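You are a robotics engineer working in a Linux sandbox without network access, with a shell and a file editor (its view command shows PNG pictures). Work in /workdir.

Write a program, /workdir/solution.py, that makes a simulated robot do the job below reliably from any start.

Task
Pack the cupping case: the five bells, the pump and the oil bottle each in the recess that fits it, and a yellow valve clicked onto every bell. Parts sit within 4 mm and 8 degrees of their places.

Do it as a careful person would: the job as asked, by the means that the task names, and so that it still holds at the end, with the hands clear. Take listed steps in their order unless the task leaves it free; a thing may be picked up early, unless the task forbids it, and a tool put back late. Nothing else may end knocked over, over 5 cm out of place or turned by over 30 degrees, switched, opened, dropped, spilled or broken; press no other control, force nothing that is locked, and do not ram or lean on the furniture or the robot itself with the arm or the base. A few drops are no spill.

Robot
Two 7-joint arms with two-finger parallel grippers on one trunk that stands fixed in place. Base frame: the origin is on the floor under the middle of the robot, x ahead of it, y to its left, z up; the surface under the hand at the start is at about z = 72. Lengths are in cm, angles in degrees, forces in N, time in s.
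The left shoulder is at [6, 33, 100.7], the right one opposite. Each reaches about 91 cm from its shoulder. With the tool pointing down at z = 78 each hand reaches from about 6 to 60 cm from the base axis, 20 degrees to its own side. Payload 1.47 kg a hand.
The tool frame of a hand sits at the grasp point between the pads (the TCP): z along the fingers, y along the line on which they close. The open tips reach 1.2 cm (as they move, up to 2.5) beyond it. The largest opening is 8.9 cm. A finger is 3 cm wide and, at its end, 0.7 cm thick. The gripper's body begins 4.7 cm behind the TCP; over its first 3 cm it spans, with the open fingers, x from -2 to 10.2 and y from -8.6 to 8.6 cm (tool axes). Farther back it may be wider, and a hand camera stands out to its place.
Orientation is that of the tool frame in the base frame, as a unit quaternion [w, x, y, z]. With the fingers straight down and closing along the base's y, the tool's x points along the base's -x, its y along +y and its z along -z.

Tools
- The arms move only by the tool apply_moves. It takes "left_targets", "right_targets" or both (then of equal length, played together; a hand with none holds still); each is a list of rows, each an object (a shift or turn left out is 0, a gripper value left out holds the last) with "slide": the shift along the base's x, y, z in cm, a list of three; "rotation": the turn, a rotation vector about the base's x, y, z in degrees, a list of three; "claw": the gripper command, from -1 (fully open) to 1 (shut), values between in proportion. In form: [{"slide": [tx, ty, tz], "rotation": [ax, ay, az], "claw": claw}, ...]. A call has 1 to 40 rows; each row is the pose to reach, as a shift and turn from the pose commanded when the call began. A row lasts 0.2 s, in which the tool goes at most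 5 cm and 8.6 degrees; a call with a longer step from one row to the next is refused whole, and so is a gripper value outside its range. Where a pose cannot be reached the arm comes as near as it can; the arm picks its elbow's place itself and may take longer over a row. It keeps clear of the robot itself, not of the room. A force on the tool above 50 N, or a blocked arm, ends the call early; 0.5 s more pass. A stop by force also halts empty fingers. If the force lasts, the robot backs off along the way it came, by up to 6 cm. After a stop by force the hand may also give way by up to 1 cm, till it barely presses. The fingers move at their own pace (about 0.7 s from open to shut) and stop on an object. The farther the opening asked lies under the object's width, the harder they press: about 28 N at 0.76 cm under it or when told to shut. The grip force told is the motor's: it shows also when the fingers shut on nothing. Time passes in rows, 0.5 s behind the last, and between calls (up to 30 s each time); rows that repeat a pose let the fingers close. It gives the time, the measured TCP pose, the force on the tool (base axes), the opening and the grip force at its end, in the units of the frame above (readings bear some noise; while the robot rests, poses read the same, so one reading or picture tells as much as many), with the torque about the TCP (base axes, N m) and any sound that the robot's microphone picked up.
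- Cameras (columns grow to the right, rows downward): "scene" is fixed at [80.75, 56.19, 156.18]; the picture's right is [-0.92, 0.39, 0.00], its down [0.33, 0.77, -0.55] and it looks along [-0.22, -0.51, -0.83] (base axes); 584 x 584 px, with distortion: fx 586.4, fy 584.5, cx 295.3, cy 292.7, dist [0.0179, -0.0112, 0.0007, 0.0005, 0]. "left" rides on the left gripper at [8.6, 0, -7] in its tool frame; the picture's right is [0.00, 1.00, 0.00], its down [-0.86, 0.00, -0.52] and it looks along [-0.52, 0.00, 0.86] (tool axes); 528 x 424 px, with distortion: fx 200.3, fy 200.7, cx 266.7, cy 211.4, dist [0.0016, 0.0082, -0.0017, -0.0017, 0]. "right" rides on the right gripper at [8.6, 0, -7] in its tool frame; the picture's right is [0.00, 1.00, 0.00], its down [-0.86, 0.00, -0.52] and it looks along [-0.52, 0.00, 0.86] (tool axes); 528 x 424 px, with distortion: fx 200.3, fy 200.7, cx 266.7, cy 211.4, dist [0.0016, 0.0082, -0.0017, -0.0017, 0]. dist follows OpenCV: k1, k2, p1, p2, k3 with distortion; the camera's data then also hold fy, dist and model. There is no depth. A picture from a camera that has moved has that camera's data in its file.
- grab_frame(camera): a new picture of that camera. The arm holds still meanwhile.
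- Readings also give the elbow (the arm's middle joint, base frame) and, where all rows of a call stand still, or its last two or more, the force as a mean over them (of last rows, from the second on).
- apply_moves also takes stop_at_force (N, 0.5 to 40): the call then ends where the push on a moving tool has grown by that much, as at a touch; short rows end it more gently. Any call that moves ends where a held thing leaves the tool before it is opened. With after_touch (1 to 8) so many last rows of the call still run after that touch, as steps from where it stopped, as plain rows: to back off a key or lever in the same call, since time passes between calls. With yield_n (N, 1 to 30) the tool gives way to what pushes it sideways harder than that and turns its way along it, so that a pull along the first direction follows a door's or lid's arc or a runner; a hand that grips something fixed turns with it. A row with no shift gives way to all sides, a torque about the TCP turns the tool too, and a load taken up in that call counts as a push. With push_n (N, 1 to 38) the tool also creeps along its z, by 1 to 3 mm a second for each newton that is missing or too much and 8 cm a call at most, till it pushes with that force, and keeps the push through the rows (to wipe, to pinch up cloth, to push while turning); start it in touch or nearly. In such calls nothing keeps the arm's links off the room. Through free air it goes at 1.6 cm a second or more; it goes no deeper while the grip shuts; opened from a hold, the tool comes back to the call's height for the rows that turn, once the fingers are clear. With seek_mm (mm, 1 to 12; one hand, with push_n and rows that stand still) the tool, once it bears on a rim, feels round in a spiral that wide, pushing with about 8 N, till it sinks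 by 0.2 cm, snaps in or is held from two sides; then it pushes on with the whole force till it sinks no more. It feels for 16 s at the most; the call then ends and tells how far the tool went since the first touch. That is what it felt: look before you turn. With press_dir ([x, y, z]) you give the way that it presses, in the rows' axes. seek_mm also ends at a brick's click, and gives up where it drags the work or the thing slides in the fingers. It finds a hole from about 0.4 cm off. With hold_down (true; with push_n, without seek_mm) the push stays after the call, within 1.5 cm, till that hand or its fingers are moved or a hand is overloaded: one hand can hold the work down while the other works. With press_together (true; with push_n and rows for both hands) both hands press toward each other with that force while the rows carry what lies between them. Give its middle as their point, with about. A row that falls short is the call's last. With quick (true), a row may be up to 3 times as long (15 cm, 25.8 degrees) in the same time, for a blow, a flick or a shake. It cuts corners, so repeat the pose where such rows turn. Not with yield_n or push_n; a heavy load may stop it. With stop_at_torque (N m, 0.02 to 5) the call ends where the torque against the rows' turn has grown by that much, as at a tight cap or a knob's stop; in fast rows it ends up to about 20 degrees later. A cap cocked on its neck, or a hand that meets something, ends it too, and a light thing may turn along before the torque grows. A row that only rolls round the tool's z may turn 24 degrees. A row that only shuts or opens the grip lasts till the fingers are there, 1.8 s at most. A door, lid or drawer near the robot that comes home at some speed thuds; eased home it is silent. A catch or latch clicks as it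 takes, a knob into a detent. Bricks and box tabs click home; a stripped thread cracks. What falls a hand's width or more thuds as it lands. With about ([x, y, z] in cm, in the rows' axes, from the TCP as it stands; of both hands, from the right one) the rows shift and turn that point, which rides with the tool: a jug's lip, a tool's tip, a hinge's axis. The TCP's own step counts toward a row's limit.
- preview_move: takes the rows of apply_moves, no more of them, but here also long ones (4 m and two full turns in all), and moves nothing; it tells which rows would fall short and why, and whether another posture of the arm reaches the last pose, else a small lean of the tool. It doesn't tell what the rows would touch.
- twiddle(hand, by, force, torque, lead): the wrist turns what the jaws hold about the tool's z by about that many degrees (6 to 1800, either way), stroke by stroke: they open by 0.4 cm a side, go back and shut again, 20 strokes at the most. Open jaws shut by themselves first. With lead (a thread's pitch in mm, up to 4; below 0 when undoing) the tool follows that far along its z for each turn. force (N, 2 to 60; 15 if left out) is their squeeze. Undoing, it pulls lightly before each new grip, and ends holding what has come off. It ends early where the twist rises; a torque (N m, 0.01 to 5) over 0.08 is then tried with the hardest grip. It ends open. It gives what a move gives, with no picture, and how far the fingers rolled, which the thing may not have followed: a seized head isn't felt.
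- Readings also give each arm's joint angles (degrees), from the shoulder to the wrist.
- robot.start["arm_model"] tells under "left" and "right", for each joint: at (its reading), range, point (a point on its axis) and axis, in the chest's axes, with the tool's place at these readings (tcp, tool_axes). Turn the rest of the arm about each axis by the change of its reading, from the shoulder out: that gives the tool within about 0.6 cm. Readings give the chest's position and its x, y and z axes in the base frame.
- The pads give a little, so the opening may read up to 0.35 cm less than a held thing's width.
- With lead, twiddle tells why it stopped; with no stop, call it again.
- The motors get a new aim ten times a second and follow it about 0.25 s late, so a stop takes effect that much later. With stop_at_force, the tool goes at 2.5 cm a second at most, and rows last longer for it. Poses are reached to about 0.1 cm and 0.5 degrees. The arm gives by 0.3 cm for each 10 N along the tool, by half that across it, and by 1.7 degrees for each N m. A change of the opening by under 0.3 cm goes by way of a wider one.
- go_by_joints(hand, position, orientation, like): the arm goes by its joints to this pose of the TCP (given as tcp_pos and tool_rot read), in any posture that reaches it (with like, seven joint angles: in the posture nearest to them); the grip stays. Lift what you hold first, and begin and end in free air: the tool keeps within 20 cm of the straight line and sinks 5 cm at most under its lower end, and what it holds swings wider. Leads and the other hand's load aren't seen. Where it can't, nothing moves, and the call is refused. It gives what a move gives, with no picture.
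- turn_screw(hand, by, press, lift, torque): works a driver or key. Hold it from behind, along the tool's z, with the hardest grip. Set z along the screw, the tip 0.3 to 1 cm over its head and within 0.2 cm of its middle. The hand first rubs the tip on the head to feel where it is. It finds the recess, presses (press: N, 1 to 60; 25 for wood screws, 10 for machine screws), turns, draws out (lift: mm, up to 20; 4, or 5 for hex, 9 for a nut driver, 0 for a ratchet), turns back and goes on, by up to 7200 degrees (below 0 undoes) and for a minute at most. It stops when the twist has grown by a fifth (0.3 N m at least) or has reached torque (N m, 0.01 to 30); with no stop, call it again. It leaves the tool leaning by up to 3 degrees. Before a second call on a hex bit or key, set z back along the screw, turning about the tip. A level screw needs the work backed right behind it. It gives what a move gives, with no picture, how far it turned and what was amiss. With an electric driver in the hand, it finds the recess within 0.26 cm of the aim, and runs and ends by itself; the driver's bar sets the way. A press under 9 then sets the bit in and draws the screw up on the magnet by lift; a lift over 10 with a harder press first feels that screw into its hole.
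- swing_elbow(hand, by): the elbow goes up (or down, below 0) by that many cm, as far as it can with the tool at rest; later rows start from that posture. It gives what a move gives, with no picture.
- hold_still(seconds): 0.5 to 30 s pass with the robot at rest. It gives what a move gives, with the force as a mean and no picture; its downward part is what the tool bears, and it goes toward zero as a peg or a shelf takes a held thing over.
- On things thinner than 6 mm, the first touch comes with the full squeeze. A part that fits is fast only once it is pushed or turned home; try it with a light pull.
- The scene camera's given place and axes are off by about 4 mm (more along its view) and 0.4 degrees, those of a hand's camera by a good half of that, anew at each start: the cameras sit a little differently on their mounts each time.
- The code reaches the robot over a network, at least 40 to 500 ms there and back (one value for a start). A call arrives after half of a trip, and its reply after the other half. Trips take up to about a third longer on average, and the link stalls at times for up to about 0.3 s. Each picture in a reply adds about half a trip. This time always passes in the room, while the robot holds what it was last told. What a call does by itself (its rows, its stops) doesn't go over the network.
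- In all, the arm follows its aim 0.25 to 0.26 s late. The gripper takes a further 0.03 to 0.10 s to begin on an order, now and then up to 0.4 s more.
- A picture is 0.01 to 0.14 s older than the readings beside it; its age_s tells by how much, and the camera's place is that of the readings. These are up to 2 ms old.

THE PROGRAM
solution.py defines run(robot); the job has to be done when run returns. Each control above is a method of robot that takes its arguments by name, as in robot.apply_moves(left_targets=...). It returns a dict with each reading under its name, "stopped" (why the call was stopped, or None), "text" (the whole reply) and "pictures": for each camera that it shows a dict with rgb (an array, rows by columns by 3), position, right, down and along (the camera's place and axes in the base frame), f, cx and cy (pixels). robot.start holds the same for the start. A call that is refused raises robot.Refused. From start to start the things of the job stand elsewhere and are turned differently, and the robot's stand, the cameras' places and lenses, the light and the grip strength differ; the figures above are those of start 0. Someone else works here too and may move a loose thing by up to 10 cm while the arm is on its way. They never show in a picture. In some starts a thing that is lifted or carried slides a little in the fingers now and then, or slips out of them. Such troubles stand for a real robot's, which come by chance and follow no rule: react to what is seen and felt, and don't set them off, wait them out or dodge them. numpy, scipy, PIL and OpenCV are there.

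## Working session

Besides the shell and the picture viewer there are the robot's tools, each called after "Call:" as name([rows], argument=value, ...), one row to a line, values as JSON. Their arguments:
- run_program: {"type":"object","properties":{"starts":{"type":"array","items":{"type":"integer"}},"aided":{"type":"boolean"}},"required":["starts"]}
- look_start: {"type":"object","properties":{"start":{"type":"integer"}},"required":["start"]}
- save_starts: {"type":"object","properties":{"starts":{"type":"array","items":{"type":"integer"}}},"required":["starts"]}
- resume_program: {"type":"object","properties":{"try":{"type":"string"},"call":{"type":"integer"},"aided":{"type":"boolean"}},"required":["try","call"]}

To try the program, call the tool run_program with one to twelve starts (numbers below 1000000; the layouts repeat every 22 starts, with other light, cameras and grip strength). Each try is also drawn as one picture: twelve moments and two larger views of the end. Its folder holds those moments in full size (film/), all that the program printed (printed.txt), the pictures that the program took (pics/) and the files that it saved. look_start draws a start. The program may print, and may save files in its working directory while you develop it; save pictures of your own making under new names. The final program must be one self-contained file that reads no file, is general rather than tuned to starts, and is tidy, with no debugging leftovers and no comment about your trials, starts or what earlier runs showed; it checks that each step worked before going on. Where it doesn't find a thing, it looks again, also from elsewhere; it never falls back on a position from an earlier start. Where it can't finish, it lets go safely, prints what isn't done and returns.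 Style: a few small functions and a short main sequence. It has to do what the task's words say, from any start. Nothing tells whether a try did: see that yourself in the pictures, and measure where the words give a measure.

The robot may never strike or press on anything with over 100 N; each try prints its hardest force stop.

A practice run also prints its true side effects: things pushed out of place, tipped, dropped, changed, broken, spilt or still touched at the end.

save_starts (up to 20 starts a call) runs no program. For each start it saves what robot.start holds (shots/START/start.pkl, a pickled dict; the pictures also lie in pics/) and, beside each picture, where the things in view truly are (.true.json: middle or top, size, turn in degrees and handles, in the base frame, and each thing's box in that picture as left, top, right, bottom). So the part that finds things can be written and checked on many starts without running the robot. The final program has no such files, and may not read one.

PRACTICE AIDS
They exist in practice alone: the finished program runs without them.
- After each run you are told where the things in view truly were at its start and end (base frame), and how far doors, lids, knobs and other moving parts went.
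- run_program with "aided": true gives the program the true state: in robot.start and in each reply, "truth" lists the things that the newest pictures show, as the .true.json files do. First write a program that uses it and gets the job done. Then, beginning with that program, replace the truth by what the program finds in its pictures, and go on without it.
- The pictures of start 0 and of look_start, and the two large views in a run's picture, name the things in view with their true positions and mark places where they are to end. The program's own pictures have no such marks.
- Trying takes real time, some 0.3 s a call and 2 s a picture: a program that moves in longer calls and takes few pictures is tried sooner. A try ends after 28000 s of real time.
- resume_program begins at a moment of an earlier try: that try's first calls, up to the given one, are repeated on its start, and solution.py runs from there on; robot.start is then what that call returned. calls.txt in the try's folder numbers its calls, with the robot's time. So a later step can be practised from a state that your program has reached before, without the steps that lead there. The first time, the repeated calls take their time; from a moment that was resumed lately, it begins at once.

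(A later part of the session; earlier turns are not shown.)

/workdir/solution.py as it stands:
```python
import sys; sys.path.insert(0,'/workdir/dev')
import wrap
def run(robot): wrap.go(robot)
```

Call:
run_program(starts=[100,101,102,103,104,105,106,107,108,109,111], aided=true)

```text
start 100: the program ran to its end; ended at 792 s after 405 calls; force stops 0; side effects: none; picture: runs/019_start100/film.png
truly, at the start (base frame, cm): largest cupping bell middle [77.3, -14.7, 76.1], turned -123.0 degrees; large cupping bell middle [77.0, 38.9, 76.1], turned -55.0 degrees; medium cupping bell middle [42.5, 25.0, 75.2], turned -167.0 degrees; small cupping bell middle [61.5, -10.6, 76.1], turned 6.0 degrees; smallest cupping bell middle [58.2, -17.9, 76.1], turned -177.0 degrees; cupping pump middle [63.9, 35.2, 74.1], turned -11.0 degrees; mugwort oil bottle middle [43.2, 16.1, 75.2], turned -113.0 degrees; cupping valve middle [85.4, 28.7, 74.1], turned -134.0 degrees; cupping valve middle [72.3, -6.6, 74.1], turned -94.0 degrees; cupping valve middle [43.3, -1.0, 73.2], turned 65.0 degrees; cupping valve middle [48.9, 6.8, 72.9], turned 15.0 degrees; cupping valve middle [48.4, -5.8, 73.2], turned 27.0 degrees; cupping work board middle [68.5, 11.0, 72.4], turned -90.0 degrees; cupping case middle [72.5, 11.0, 74.2], turned -90.0 degrees
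truly, at the end (base frame, cm): largest cupping bell middle [76.7, 19.9, 77.3], turned -110.0 degrees; large cupping bell middle [77.4, 10.5, 77.3], turned -67.0 degrees; medium cupping bell middle [77.4, 1.6, 77.3], turned 164.0 degrees; small cupping bell middle [69.5, 21.1, 77.3], turned 37.0 degrees; smallest cupping bell middle [70.4, 13.9, 77.3], turned -111.0 degrees; cupping pump middle [65.4, 10.5, 75.3], turned -90.0 degrees; mugwort oil bottle middle [70.8, 1.0, 77.3], turned -90.0 degrees; cupping valve middle [69.5, 21.1, 80.6], turned -165.0 degrees; cupping valve middle [77.4, 10.5, 80.7], turned -151.0 degrees; cupping valve middle [77.4, 1.6, 80.6], turned 80.0 degrees; cupping valve middle [70.4, 13.9, 80.6], turned 47.0 degrees; cupping valve middle [76.7, 19.9, 80.7], turned 59.0 degrees; green t-shirt middle [63.9, -31.0, 74.6]; yellow t-shirt middle [64.6, 55.4, 75.0]
truly, parts that move: rubber bands drawer slides from 0 (shut) to 90 (open) mm: 0 at the start, 0 to 0 on the way, 0 at the end; odds and ends drawer slides from 0 (shut) to 90 (open) mm: 0 at the start, 0 to 0 on the way, 0 at the end
The case is packed.
pictures 67 calls 405 robot 792 s real 815 s

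start 101: the program ran to its end; ended at 768 s after 405 calls; force stops 0; side effects: none; picture: runs/019_start101/film.png
truly, at the start (base frame, cm): largest cupping bell middle [83.6, -12.7, 75.2], turned -78.0 degrees; large cupping bell middle [65.5, 34.5, 76.1], turned 176.0 degrees; medium cupping bell middle [79.4, 26.2, 76.1], turned 14.0 degrees; small cupping bell middle [42.4, -17.8, 75.2], turned -45.0 degrees; smallest cupping bell middle [72.4, -26.3, 73.4], turned 11.0 degrees; cupping pump middle [43.6, 29.7, 73.8], turned -128.0 degrees; mugwort oil bottle middle [69.2, 23.6, 76.1], turned -155.0 degrees; cupping valve middle [61.7, -11.2, 74.1], turned -52.0 degrees; cupping valve middle [53.4, 21.5, 74.1], turned 151.0 degrees; cupping valve middle [38.1, 4.6, 73.2], turned 156.0 degrees; cupping valve middle [51.7, -16.3, 74.1], turned 21.0 degrees; cupping valve middle [45.3, -4.7, 73.2], turned -137.0 degrees; green t-shirt middle [58.9, -36.0, 74.6]; cupping work board middle [63.5, 6.0, 72.4], turned -90.0 degrees
truly, at the end (base frame, cm): largest cupping bell middle [71.9, 15.0, 77.3], turned -60.0 degrees; large cupping bell middle [72.4, 5.5, 77.3], turned 149.0 degrees; medium cupping bell middle [72.4, -3.5, 77.3], turned -17.0 degrees; small cupping bell middle [64.6, 16.0, 77.3], turned -9.0 degrees; smallest cupping bell middle [65.4, 9.1, 77.3], turned 30.0 degrees; cupping pump middle [60.3, 5.5, 75.3], turned -90.0 degrees; mugwort oil bottle middle [65.8, -3.9, 77.3], turned -90.0 degrees; cupping valve middle [64.6, 16.0, 80.6], turned 12.0 degrees; cupping valve middle [72.4, -3.5, 80.7], turned 113.0 degrees; cupping valve middle [72.4, 5.5, 80.7], turned 148.0 degrees; cupping valve middle [65.4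, 9.1, 80.6], turned 36.0 degrees; cupping valve middle [71.9, 15.0, 80.7], turned -153.0 degrees; green t-shirt middle [58.9, -36.0, 74.6]; yellow t-shirt middle [59.6, 50.4, 75.0]
truly, parts that move: flat batteries drawer slides from 0 (shut) to 90 (open) mm: 0 at the start, 0 to 0 on the way, 0 at the end; spare pegs drawer slides from 0 (shut) to 90 (open) mm: 0 at the start, 0 to 0 on the way, 0 at the end; rubber bands drawer slides from 0 (shut) to 90 (open) mm: 0 at the start, 0 to 0 on the way, 0 at the end; odds and ends drawer slides from 0 (shut) to 90 (open) mm: 0 at the start, 0 to 0 on the way, 0 at the end
Looking again: the fingers did not close on the valve.
The case is packed.
pictures 77 calls 405 robot 768 s real 787 s

start 102: the program ran to its end; ended at 847 s after 418 calls; force stops 0; side effects: none; picture: runs/019_start102/film.png
truly, at the start (base frame, cm): largest cupping bell middle [84.0, -20.1, 75.2], turned -102.0 degrees; large cupping bell middle [70.4, 26.6, 76.1], turned 168.0 degrees; medium cupping bell middle [53.8, 26.2, 76.1], turned 90.0 degrees; small cupping bell middle [49.0, -18.0, 76.1], turned -14.0 degrees; smallest cupping bell middle [58.4, -16.6, 76.1], turned 149.0 degrees; cupping pump middle [49.8, 10.5, 74.1], turned -88.0 degrees; mugwort oil bottle middle [73.2, 39.2, 73.3], turned 76.0 degrees; cupping valve middle [65.8, -17.3, 74.1], turned 139.0 degrees; cupping valve middle [36.0, 12.2, 73.2], turned 133.0 degrees; cupping valve middle [72.9, -16.1, 74.1], turned -88.0 degrees; cupping valve middle [51.9, 21.6, 74.1], turned -180.0 degrees; cupping valve middle [40.5, 24.1, 73.2], turned 33.0 degrees; cupping work board middle [63.5, 6.0, 72.4], turned -90.0 degrees; cupping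 case middle [67.5, 6.0, 74.2], turned -90.0 degrees; green t-shirt middle [58.9, -36.0, 74.6]; yellow t-shirt middle [59.6, 50.4, 75.0]
truly, at the end (base frame, cm): largest cupping bell middle [71.9, 15.0, 77.3], turned -55.0 degrees; large cupping bell middle [72.5, 5.6, 77.3], turned 147.0 degrees; medium cupping bell middle [72.3, -3.5, 77.3], turned 44.0 degrees; small cupping bell middle [64.6, 16.1, 77.3], turned 27.0 degrees; smallest cupping bell middle [65.4, 9.0, 77.3], turned 165.0 degrees; cupping pump middle [60.3, 5.7, 75.3], turned -90.0 degrees; mugwort oil bottle middle [65.7, -4.0, 77.3], turned -89.0 degrees; cupping valve middle [64.6, 16.1, 80.6], turned 170.0 degrees; cupping valve middle [72.5, 5.6, 80.7], turned 109.0 degrees; cupping valve middle [65.4, 9.0, 80.6], turned -30.0 degrees; cupping valve middle [72.3, -3.5, 80.6], turned 167.0 degrees; cupping valve middle [71.9, 15.0, 80.7], turned 8.0 degrees; green t-shirt middle [58.9, -36.0, 74.6]; yellow t-shirt middle [59.6, 50.4, 75.0]
truly, parts that move: flat batteries drawer slides from 0 (shut) to 90 (open) mm: 0 at the start, 0 to 0 on the way, 0 at the end; spare pegs drawer slides from 0 (shut) to 90 (open) mm: 0 at the start, 0 to 0 on the way, 0 at the end; rubber bands drawer slides from 0 (shut) to 90 (open) mm: 0 at the start, 0 to 0 on the way, 0 at the end; odds and ends drawer slides from 0 (shut) to 90 (open) mm: 0 at the start, 0 to 0 on the way, 0 at the end
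The case is packed.
pictures 67 calls 418 robot 847 s real 858 s

start 103: the program ran to its end; ended at 834 s after 439 calls; force stops 0; side effects: none; picture: runs/019_start103/film.png
truly, at the start (base frame, cm): largest cupping bell middle [84.5, 1.9, 75.2], turned 117.0 degrees; large cupping bell middle [59.9, 28.8, 76.1], turned -114.0 degrees; medium cupping bell middle [86.6, 13.3, 75.2], turned -33.0 degrees; small cupping bell middle [41.1, -5.1, 73.8], turned 86.0 degrees; smallest cupping bell middle [54.8, -16.0, 76.1], turned 92.0 degrees; cupping pump middle [43.0, 24.1, 73.8], turned -39.0 degrees; mugwort oil bottle middle [41.9, 7.2, 73.0], turned -94.0 degrees; cupping valve middle [68.9, 31.1, 74.1], turned 156.0 degrees; cupping valve middle [72.7, 32.2, 74.1], turned 101.0 degrees; cupping valve middle [43.0, -17.4, 73.2], turned 106.0 degrees; cupping valve middle [53.4, 10.5, 74.1], turned -44.0 degrees; cupping valve middle [40.1, 2.2, 73.2], turned 68.0 degrees; green t-shirt middle [58.9, -36.0, 74.6]; cupping work board middle [63.5, 6.0, 72.4], turned -90.0 degrees; cupping case middle [67.5, 6.0, 74.2], turned -90.0 degrees
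truly, at the end (base frame, cm): largest cupping bell middle [71.8, 15.0, 77.3], turned 132.0 degrees; large cupping bell middle [72.4, 5.4, 77.3], turned -130.0 degrees; medium cupping bell middle [72.4, -3.5, 77.3], turned -150.0 degrees; small cupping bell middle [64.6, 16.1, 77.3], turned -43.0 degrees; smallest cupping bell middle [65.4, 9.0, 77.3], turned 125.0 degrees; cupping pump middle [60.2, 5.5, 75.3], turned -90.0 degrees; mugwort oil bottle middle [65.7, -4.0, 77.3], turned 90.0 degrees; cupping valve middle [65.4, 9.0, 80.6], turned 142.0 degrees; cupping valve middle [72.4, -3.5, 80.7], turned 72.0 degrees; cupping valve middle [72.4, 5.4, 80.7], turned 148.0 degrees; cupping valve middle [64.6, 16.1, 80.6], turned -60.0 degrees; cupping valve middle [71.8, 15.0, 80.7], turned 101.0 degrees; green t-shirt middle [58.9, -36.0, 74.6]; yellow t-shirt middle [59.6, 50.4, 75.0]
truly, parts that move: flat batteries drawer slides from 0 (shut) to 90 (open) mm: 0 at the start, 0 to 0 on the way, 0 at the end; spare pegs drawer slides from 0 (shut) to 90 (open) mm: 0 at the start, 0 to 0 on the way, 0 at the end; rubber bands drawer slides from 0 (shut) to 90 (open) mm: 0 at the start, 0 to 0 on the way, 0 at the end; odds and ends drawer slides from 0 (shut) to 90 (open) mm: 0 at the start, 0 to 0 on the way, 0 at the end
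Looking again: the 5.8 cm bell is not where it was.
The case is packed.
pictures 80 calls 439 robot 834 s real 866 s

start 104: the program ran to its end; ended at 852 s after 383 calls; force stops 0; side effects: none; picture: runs/019_start104/film.png
truly, at the start (base frame, cm): largest cupping bell middle [57.8, -21.9, 76.1], turned 178.0 degrees; large cupping bell middle [52.1, 6.9, 76.1], turned -98.0 degrees; medium cupping bell middle [78.3, 32.1, 76.1], turned 83.0 degrees; small cupping bell middle [68.5, -20.9, 76.1], turned -93.0 degrees; smallest cupping bell middle [75.8, -20.5, 76.1], turned -172.0 degrees; cupping pump middle [39.5, 25.7, 73.2], turned -73.0 degrees; mugwort oil bottle middle [64.3, 23.8, 76.1], turned 69.0 degrees; cupping valve middle [44.8, -15.7, 72.9], turned -85.0 degrees; cupping valve middle [42.4, 15.1, 73.2], turned -17.0 degrees; cupping valve middle [59.4, 28.0, 74.1], turned 58.0 degrees; cupping valve middle [45.2, 9.5, 73.2], turned 128.0 degrees; cupping valve middle [41.5, -8.9, 73.2], turned -17.0 degrees; green t-shirt middle [58.9, -36.0, 74.6]; cupping work board middle [63.5, 6.0, 72.4], turned -90.0 degrees; cupping case middle [67.5, 6.0, 74.2], turned -90.0 degrees
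truly, at the end (base frame, cm): largest cupping bell middle [71.8, 14.9, 77.3], turned -145.0 degrees; large cupping bell middle [72.4, 5.6, 77.3], turned -114.0 degrees; medium cupping bell middle [72.4, -3.6, 77.3], turned 45.0 degrees; small cupping bell middle [64.5, 16.0, 77.3], turned -75.0 degrees; smallest cupping bell middle [65.4, 8.9, 77.3], turned -157.0 degrees; cupping pump middle [60.4, 5.5, 75.3], turned -90.0 degrees; mugwort oil bottle middle [65.8, -4.1, 77.3], turned 90.0 degrees; cupping valve middle [65.4, 8.9, 80.6], turned 63.0 degrees; cupping valve middle [72.4, 5.6, 80.7], turned -42.0 degrees; cupping valve middle [64.5, 16.0, 80.6], turned 43.0 degrees; cupping valve middle [71.8, 14.9, 80.7], turned 125.0 degrees; cupping valve middle [72.4, -3.6, 80.6], turned 7.0 degrees; green t-shirt middle [58.9, -36.0, 74.6]; yellow t-shirt middle [59.6, 50.4, 75.0]
Looking again: the 5.1 cm bell is not where it was.
The case is packed.
pictures 74 calls 383 robot 852 s real 809 s

start 105: the program ran to its end; ended at 773 s after 381 calls; force stops 0; side effects: none; picture: runs/019_start105/film.png
truly, at the start (base frame, cm): largest cupping bell middle [73.0, -18.2, 76.1], turned -165.0 degrees; large cupping bell middle [73.0, 24.6, 76.1], turned -95.0 degrees; medium cupping bell middle [87.3, 31.0, 74.1], turned 28.0 degrees; small cupping bell middle [63.8, -19.5, 76.1], turned -19.0 degrees; smallest cupping bell middle [50.8, 3.4, 76.1], turned 66.0 degrees; cupping pump middle [51.5, 20.5, 74.1], turned -84.0 degrees; mugwort oil bottle middle [60.8, 23.1, 76.1], turned -136.0 degrees; cupping valve middle [37.6, 10.3, 73.2], turned -55.0 degrees; cupping valve middle [41.4, 16.1, 73.2], turned -118.0 degrees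; cupping valve middle [54.0, 7.9, 74.1], turned -94.0 degrees; cupping valve middle [47.8, -4.2, 74.1], turned 134.0 degrees; cupping valve middle [45.2, 3.1, 73.2], turned 118.0 degrees; cupping work board middle [63.5, 1.0, 72.4], turned -90.0 degrees; green t-shirt middle [58.9, -41.0, 74.6]; yellow t-shirt middle [59.6, 45.4, 75.0]; cupping case middle [67.5, 1.0, 74.2], turned -90.0 degrees
truly, at the end (base frame, cm): largest cupping bell middle [71.7, 10.0, 77.3], turned 160.0 degrees; large cupping bell middle [72.4, 0.5, 77.3], turned -125.0 degrees; medium cupping bell middle [72.4, -8.4, 77.3], turned -172.0 degrees; small cupping bell middle [64.6, 11.1, 77.3], turned -7.0 degrees; smallest cupping bell middle [65.5, 4.0, 77.3], turned 60.0 degrees; cupping pump middle [60.3, 0.7, 75.3], turned -90.0 degrees; mugwort oil bottle middle [65.8, -9.0, 77.3], turned -90.0 degrees; cupping valve middle [64.6, 11.1, 80.6], turned -41.0 degrees; cupping valve middle [72.4, -8.4, 80.7], turned -160.0 degrees; cupping valve middle [65.5, 4.0, 80.6], turned -121.0 degrees; cupping valve middle [71.7, 9.9, 80.7], turned 159.0 degrees; cupping valve middle [72.4, 0.5, 80.7], turned 88.0 degrees; green t-shirt middle [58.9, -41.0, 74.6]; yellow t-shirt middle [59.6, 45.4, 75.0]
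truly, parts that move: spare pegs drawer slides from 0 (shut) to 90 (open) mm: 0 at the start, 0 to 0 on the way, 0 at the end; rubber bands drawer slides from 0 (shut) to 90 (open) mm: 0 at the start, 0 to 0 on the way, 0 at the end; flat batteries drawer slides from 0 (shut) to 90 (open) mm: 0 at the start, 0 to 0 on the way, 0 at the end; odds and ends drawer slides from 0 (shut) to 90 (open) mm: 0 at the start, 0 to 0 on the way, 0 at the end
The case is packed.
pictures 65 calls 381 robot 773 s real 766 s

start 106: the program ran to its end; ended at 1125 s after 570 calls; force stops 0; side effects: none; picture: runs/019_start106/film.png
truly, at the start (base frame, cm): largest cupping bell middle [66.0, -24.9, 76.1], turned -133.0 degrees; large cupping bell middle [56.9, 23.2, 76.1], turned -118.0 degrees; medium cupping bell middle [78.9, 22.9, 76.1], turned 166.0 degrees; small cupping bell middle [40.8, -3.9, 73.8], turned 55.0 degrees; smallest cupping bell middle [47.3, -17.9, 76.1], turned -154.0 degrees; cupping pump middle [47.6, 14.8, 74.1], turned -89.0 degrees; mugwort oil bottle middle [76.1, 16.6, 76.1], turned -154.0 degrees; cupping valve middle [36.2, -4.2, 73.2], turned 1.0 degrees; cupping valve middle [66.7, -35.5, 72.9], turned -146.0 degrees; cupping valve middle [43.5, -7.4, 72.9], turned 87.0 degrees; cupping valve middle [83.4, 4.4, 72.9], turned 96.0 degrees; cupping valve middle [39.0, -12.6, 73.2], turned 97.0 degrees; green t-shirt middle [58.9, -46.0, 74.6]; yellow t-shirt middle [59.6, 40.4, 75.0]; cupping work board middle [63.5, -4.0, 72.4], turned -90.0 degrees; cupping case middle [67.5, -4.0, 74.2], turned -90.0 degrees
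truly, at the end (base frame, cm): largest cupping bell middle [71.8, 5.1, 77.3], turned -117.0 degrees; large cupping bell middle [72.4, -4.4, 77.3], turned -72.0 degrees; medium cupping bell middle [72.4, -13.3, 77.3], turned -175.0 degrees; small cupping bell middle [64.5, 5.9, 77.3], turned -1.0 degrees; smallest cupping bell middle [65.4, -1.0, 77.3], turned -135.0 degrees; cupping pump middle [60.4, -4.4, 75.3], turned -90.0 degrees; mugwort oil bottle middle [65.8, -13.9, 77.3], turned -90.0 degrees; cupping valve middle [72.4, -4.4, 80.7], turned 30.0 degrees; cupping valve middle [65.4, -1.0, 80.6], turned -149.0 degrees; cupping valve middle [72.4, -13.3, 80.7], turned 138.0 degrees; cupping valve middle [64.5, 5.9, 80.6], turned -132.0 degrees; cupping valve middle [71.8, 5.1, 80.7], turned 126.0 degrees; yellow t-shirt middle [59.6, 40.4, 75.0]; green t-shirt middle [59.0, -45.8, 74.3]
truly, parts that move: flat batteries drawer slides from 0 (shut) to 90 (open) mm: 0 at the start, 0 to 0 on the way, 0 at the end
Looking again: stopped in row 10 (right hand): the held thing left the tool; the commanded pose is now the measured one.
Looking again: stopped in row 1 (right hand): the held thing left the tool; the commanded pose is now the measured one.
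Looking again: stopped in row 1 (left hand): the held thing left the tool; the commanded pose is now the measured one.
The case is packed.
pictures 110 calls 570 robot 1125 s real 1310 s

start 107: the program ran to its end; ended at 872 s after 463 calls; force stops 0; side effects: none; picture: runs/019_start107/film.png
truly, at the start (base frame, cm): largest cupping bell middle [88.6, 8.0, 75.2], turned -97.0 degrees; large cupping bell middle [49.5, 30.4, 76.1], turned 46.0 degrees; medium cupping bell middle [73.3, 33.2, 76.1], turned 134.0 degrees; small cupping bell middle [52.2, -18.9, 76.1], turned -165.0 degrees; smallest cupping bell middle [85.0, -11.6, 73.4], turned -91.0 degrees; cupping pump middle [43.8, 19.5, 73.9], turned 171.0 degrees; mugwort oil bottle middle [58.0, 24.5, 76.1], turned -53.0 degrees; cupping valve middle [47.0, -21.7, 74.1], turned -121.0 degrees; cupping valve middle [44.8, -13.8, 72.9], turned 86.0 degrees; cupping valve middle [64.9, -15.0, 74.1], turned -75.0 degrees; cupping valve middle [40.6, 6.7, 73.2], turned -128.0 degrees; cupping valve middle [57.4, -17.5, 74.1], turned 96.0 degrees; green t-shirt middle [58.9, -36.0, 74.6]; cupping work board middle [63.5, 6.0, 72.4], turned -90.0 degrees; cupping case middle [67.5, 6.0, 74.2], turned -90.0 degrees
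truly, at the end (base frame, cm): largest cupping bell middle [71.8, 15.0, 77.3], turned -75.0 degrees; large cupping bell middle [72.4, 5.5, 77.3], turned -14.0 degrees; medium cupping bell middle [72.4, -3.5, 77.3], turned 105.0 degrees; small cupping bell middle [64.6, 16.0, 77.3], turned -119.0 degrees; smallest cupping bell middle [65.4, 8.9, 77.3], turned -150.0 degrees; cupping pump middle [60.4, 5.4, 75.3], turned -90.0 degrees; mugwort oil bottle middle [65.7, -4.1, 77.3], turned -90.0 degrees; cupping valve middle [72.4, 5.5, 80.7], turned -94.0 degrees; cupping valve middle [65.4, 8.9, 80.6], turned 18.0 degrees; cupping valve middle [64.6, 16.0, 80.6], turned -43.0 degrees; cupping valve middle [71.8, 15.0, 80.7], turned -101.0 degrees; cupping valve middle [72.4, -3.5, 80.6], turned 117.0 degrees; green t-shirt middle [58.9, -36.0, 74.6]; yellow t-shirt middle [59.6, 50.4, 75.0]
truly, parts that move: flat batteries drawer slides from 0 (shut) to 90 (open) mm: 0 at the start, 0 to 0 on the way, 0 at the end; spare pegs drawer slides from 0 (shut) to 90 (open) mm: 0 at the start, 0 to 0 on the way, 0 at the end; rubber bands drawer slides from 0 (shut) to 90 (open) mm: 0 at the start, 0 to 0 on the way, 0 at the end; odds and ends drawer slides from 0 (shut) to 90 (open) mm: 0 at the start, 0 to 0 on the way, 0 at the end
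Looking again: stopped in row 11 (right hand): the held thing left the tool; the commanded pose is now the measured one.
The case is packed.
pictures 80 calls 463 robot 872 s real 944 s

start 108: the program ran to its end; ended at 770 s after 401 calls; force stops 0; side effects: none; picture: runs/019_start108/film.png
truly, at the start (base frame, cm): largest cupping bell middle [83.2, -8.6, 75.7], turned -115.0 degrees; large cupping bell middle [42.9, 36.2, 75.2], turned -19.0 degrees; medium cupping bell middle [79.6, 33.8, 76.1], turned -145.0 degrees; small cupping bell middle [53.1, -17.7, 76.1], turned -54.0 degrees; smallest cupping bell middle [62.3, -14.5, 76.1], turned 56.0 degrees; cupping pump middle [51.5, 30.5, 74.1], turned -84.0 degrees; mugwort oil bottle middle [65.8, 36.7, 76.1], turned -46.0 degrees; cupping valve middle [46.8, 13.4, 74.1], turned -55.0 degrees; cupping valve middle [57.8, 35.8, 74.1], turned 75.0 degrees; cupping valve middle [69.7, 31.3, 74.1], turned 41.0 degrees; cupping valve middle [72.0, -16.8, 74.1], turned -125.0 degrees; cupping valve middle [53.9, -1.3, 74.1], turned 49.0 degrees; green t-shirt middle [58.9, -31.0, 74.6]; cupping work board middle [63.5, 11.0, 72.4], turned -90.0 degrees; cupping case middle [67.5, 11.0, 74.2], turned -90.0 degrees
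truly, at the end (base frame, cm): largest cupping bell middle [71.8, 20.0, 77.3], turned -73.0 degrees; large cupping bell middle [72.3, 10.4, 77.3], turned -50.0 degrees; medium cupping bell middle [72.4, 1.6, 77.3], turned -176.0 degrees; small cupping bell middle [64.5, 21.0, 77.3], turned 12.0 degrees; smallest cupping bell middle [65.4, 14.0, 77.3], turned 88.0 degrees; cupping pump middle [60.3, 10.5, 75.3], turned -89.0 degrees; mugwort oil bottle middle [65.7, 0.9, 77.3], turned -91.0 degrees; cupping valve middle [72.3, 10.4, 80.7], turned -47.0 degrees; cupping valve middle [65.4, 14.0, 80.6], turned 73.0 degrees; cupping valve middle [72.4, 1.6, 80.6], turned 2.0 degrees; cupping valve middle [71.8, 20.0, 80.7], turned -113.0 degrees; cupping valve middle [64.5, 21.0, 80.6], turned 61.0 degrees; green t-shirt middle [58.9, -31.0, 74.6]; yellow t-shirt middle [59.6, 55.4, 75.0]
truly, parts that move: flat batteries drawer slides from 0 (shut) to 90 (open) mm: 0 at the start, 0 to 0 on the way, 0 at the end; spare pegs drawer slides from 0 (shut) to 90 (open) mm: 0 at the start, 0 to 0 on the way, 0 at the end; rubber bands drawer slides from 0 (shut) to 90 (open) mm: 0 at the start, 0 to 0 on the way, 0 at the end; odds and ends drawer slides from 0 (shut) to 90 (open) mm: 0 at the start, 0 to 0 on the way, 0 at the end
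Looking again: the fingers did not close on the valve.
The case is packed.
pictures 74 calls 401 robot 770 s real 775 s

start 109: the program ran to its end; ended at 895 s after 449 calls; force stops 0; side effects: none; picture: runs/019_start109/film.png
truly, at the start (base frame, cm): largest cupping bell middle [86.8, 3.6, 75.2], turned -2.0 degrees; large cupping bell middle [61.2, 35.8, 76.1], turned -122.0 degrees; medium cupping bell middle [77.7, 31.4, 76.1], turned -72.0 degrees; small cupping bell middle [43.6, -1.5, 75.2], turned 15.0 degrees; smallest cupping bell middle [51.1, -10.3, 76.1], turned -46.0 degrees; cupping pump middle [49.4, 32.9, 74.1], turned -101.0 degrees; mugwort oil bottle middle [50.7, 22.2, 76.1], turned 158.0 degrees; cupping valve middle [84.4, 18.8, 73.2], turned -99.0 degrees; cupping valve middle [47.1, 4.6, 74.1], turned -52.0 degrees; cupping valve middle [41.1, 12.3, 73.2], turned -123.0 degrees; cupping valve middle [60.3, -16.4, 74.1], turned -77.0 degrees; cupping valve middle [65.1, -19.4, 73.2], turned -129.0 degrees; yellow t-shirt middle [59.6, 55.4, 75.0]; green t-shirt middle [58.9, -31.0, 74.6]; cupping work board middle [63.5, 11.0, 72.4], turned -90.0 degrees; cupping case middle [67.5, 11.0, 74.2], turned -90.0 degrees
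truly, at the end (base frame, cm): largest cupping bell middle [71.8, 19.9, 77.3], turned 0.0 degrees; large cupping bell middle [72.3, 10.4, 77.3], turned -140.0 degrees; medium cupping bell middle [72.2, 1.6, 77.3], turned -98.0 degrees; small cupping bell middle [64.6, 21.0, 77.3], turned 38.0 degrees; smallest cupping bell middle [65.4, 14.0, 77.3], turned -23.0 degrees; cupping pump middle [60.4, 10.4, 75.3], turned -90.0 degrees; mugwort oil bottle middle [65.8, 1.0, 77.3], turned 90.0 degrees; cupping valve middle [64.6, 21.0, 80.6], turned -83.0 degrees; cupping valve middle [71.8, 19.9, 80.7], turned -35.0 degrees; cupping valve middle [72.3, 1.6, 80.6], turned -153.0 degrees; cupping valve middle [72.3, 10.4, 80.7], turned -46.0 degrees; cupping valve middle [65.4, 14.0, 80.6], turned -10.0 degrees; green t-shirt middle [58.9, -31.0, 74.6]; yellow t-shirt middle [59.6, 55.4, 75.0]
truly, parts that move: flat batteries drawer slides from 0 (shut) to 90 (open) mm: 0 at the start, 0 to 0 on the way, 0 at the end; spare pegs drawer slides from 0 (shut) to 90 (open) mm: 0 at the start, 0 to 0 on the way, 0 at the end; rubber bands drawer slides from 0 (shut) to 90 (open) mm: 0 at the start, 0 to 0 on the way, 0 at the end; odds and ends drawer slides from 0 (shut) to 90 (open) mm: 0 at the start, 0 to 0 on the way, 0 at the end
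Looking again: the valve is not where it was.
The case is packed.
pictures 80 calls 449 robot 895 s real 933 s

start 111: the program ran to its end; ended at 922 s after 455 calls; force stops 0; side effects: none; picture: runs/019_start111/film.png
truly, at the start (base frame, cm): largest cupping bell middle [64.2, -15.5, 76.1], turned -9.0 degrees; large cupping bell middle [83.2, 34.0, 75.6], turned -89.0 degrees; medium cupping bell middle [73.9, 46.6, 74.2], turned 22.0 degrees; small cupping bell middle [53.5, -12.1, 76.1], turned -13.0 degrees; smallest cupping bell middle [42.1, -5.1, 73.4], turned -88.0 degrees; cupping pump middle [41.7, 27.2, 73.7], turned 18.0 degrees; mugwort oil bottle middle [41.8, 2.2, 73.3], turned -44.0 degrees; cupping valve middle [41.7, 14.6, 73.2], turned -17.0 degrees; cupping valve middle [50.2, 6.3, 74.1], turned 85.0 degrees; cupping valve middle [47.2, -13.6, 74.1], turned -64.0 degrees; cupping valve middle [44.5, 19.8, 72.9], turned -87.0 degrees; cupping valve middle [61.6, -6.7, 74.1], turned 117.0 degrees; green t-shirt middle [58.9, -31.0, 74.6]; cupping work board middle [63.5, 11.0, 72.4], turned -90.0 degrees; cupping case middle [67.5, 11.0, 74.2], turned -90.0 degrees; folded child's t-shirt middle [84.0, -33.9, 75.1], turned -89.0 degrees
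truly, at the end (base frame, cm): largest cupping bell middle [71.7, 20.0, 77.3], turned 22.0 degrees; large cupping bell middle [72.4, 10.4, 77.3], turned -101.0 degrees; medium cupping bell middle [72.4, 1.6, 77.3], turned 137.0 degrees; small cupping bell middle [64.5, 20.9, 77.3], turned 21.0 degrees; smallest cupping bell middle [65.3, 14.0, 77.3], turned 120.0 degrees; cupping pump middle [60.3, 10.4, 75.3], turned -90.0 degrees; mugwort oil bottle middle [65.7, 1.0, 77.3], turned 90.0 degrees; cupping valve middle [72.4, 10.4, 80.7], turned -58.0 degrees; cupping valve middle [64.5, 20.9, 80.6], turned 97.0 degrees; cupping valve middle [72.4, 1.6, 80.7], turned -97.0 degrees; cupping valve middle [65.3, 14.0, 80.6], turned -121.0 degrees; cupping valve middle [71.8, 20.0, 80.7], turned 166.0 degrees; green t-shirt middle [58.9, -31.0, 74.6]; yellow t-shirt middle [59.6, 55.4, 75.0]
truly, parts that move: flat batteries drawer slides from 0 (shut) to 90 (open) mm: 0 at the start, 0 to 0 on the way, 0 at the end; spare pegs drawer slides from 0 (shut) to 90 (open) mm: 0 at the start, 0 to 0 on the way, 0 at the end; rubber bands drawer slides from 0 (shut) to 90 (open) mm: 0 at the start, 0 to 0 on the way, 0 at the end; odds and ends drawer slides from 0 (shut) to 90 (open) mm: 0 at the start, 0 to 0 on the way, 0 at the end
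Looking again: stopped in row 14 (left hand): the held thing left the tool; the commanded pose is now the measured one.
Looking again: the 3.7 cm bell is not where it was.
The case is packed.
pictures 90 calls 455 robot 922 s real 1005 s
```

```bash
cd /workdir; ls; ls runs | tail -30; wc -l dev/main.py solution.py
```

```text
__pycache__
ba.py
col.py
col2.py
crop.py
dev
lib.py
mont.py
pics
runs
shots
solution.py
start0
tab.py
v
012_start7
012_start8
013_start11
014_start29
014_start30
014_start36
014_start7
014_start8
015_start44
015_start53
015_start55
015_start57
016_start53
017_start44
017_start66
018_start29
018_start30
018_start31
018_start53
019_start100
019_start101
019_start102
019_start103
019_start104
019_start105
019_start106
019_start107
019_start108
019_start109
019_start111
 1115 dev/main.py
    3 solution.py
 1118 total
```

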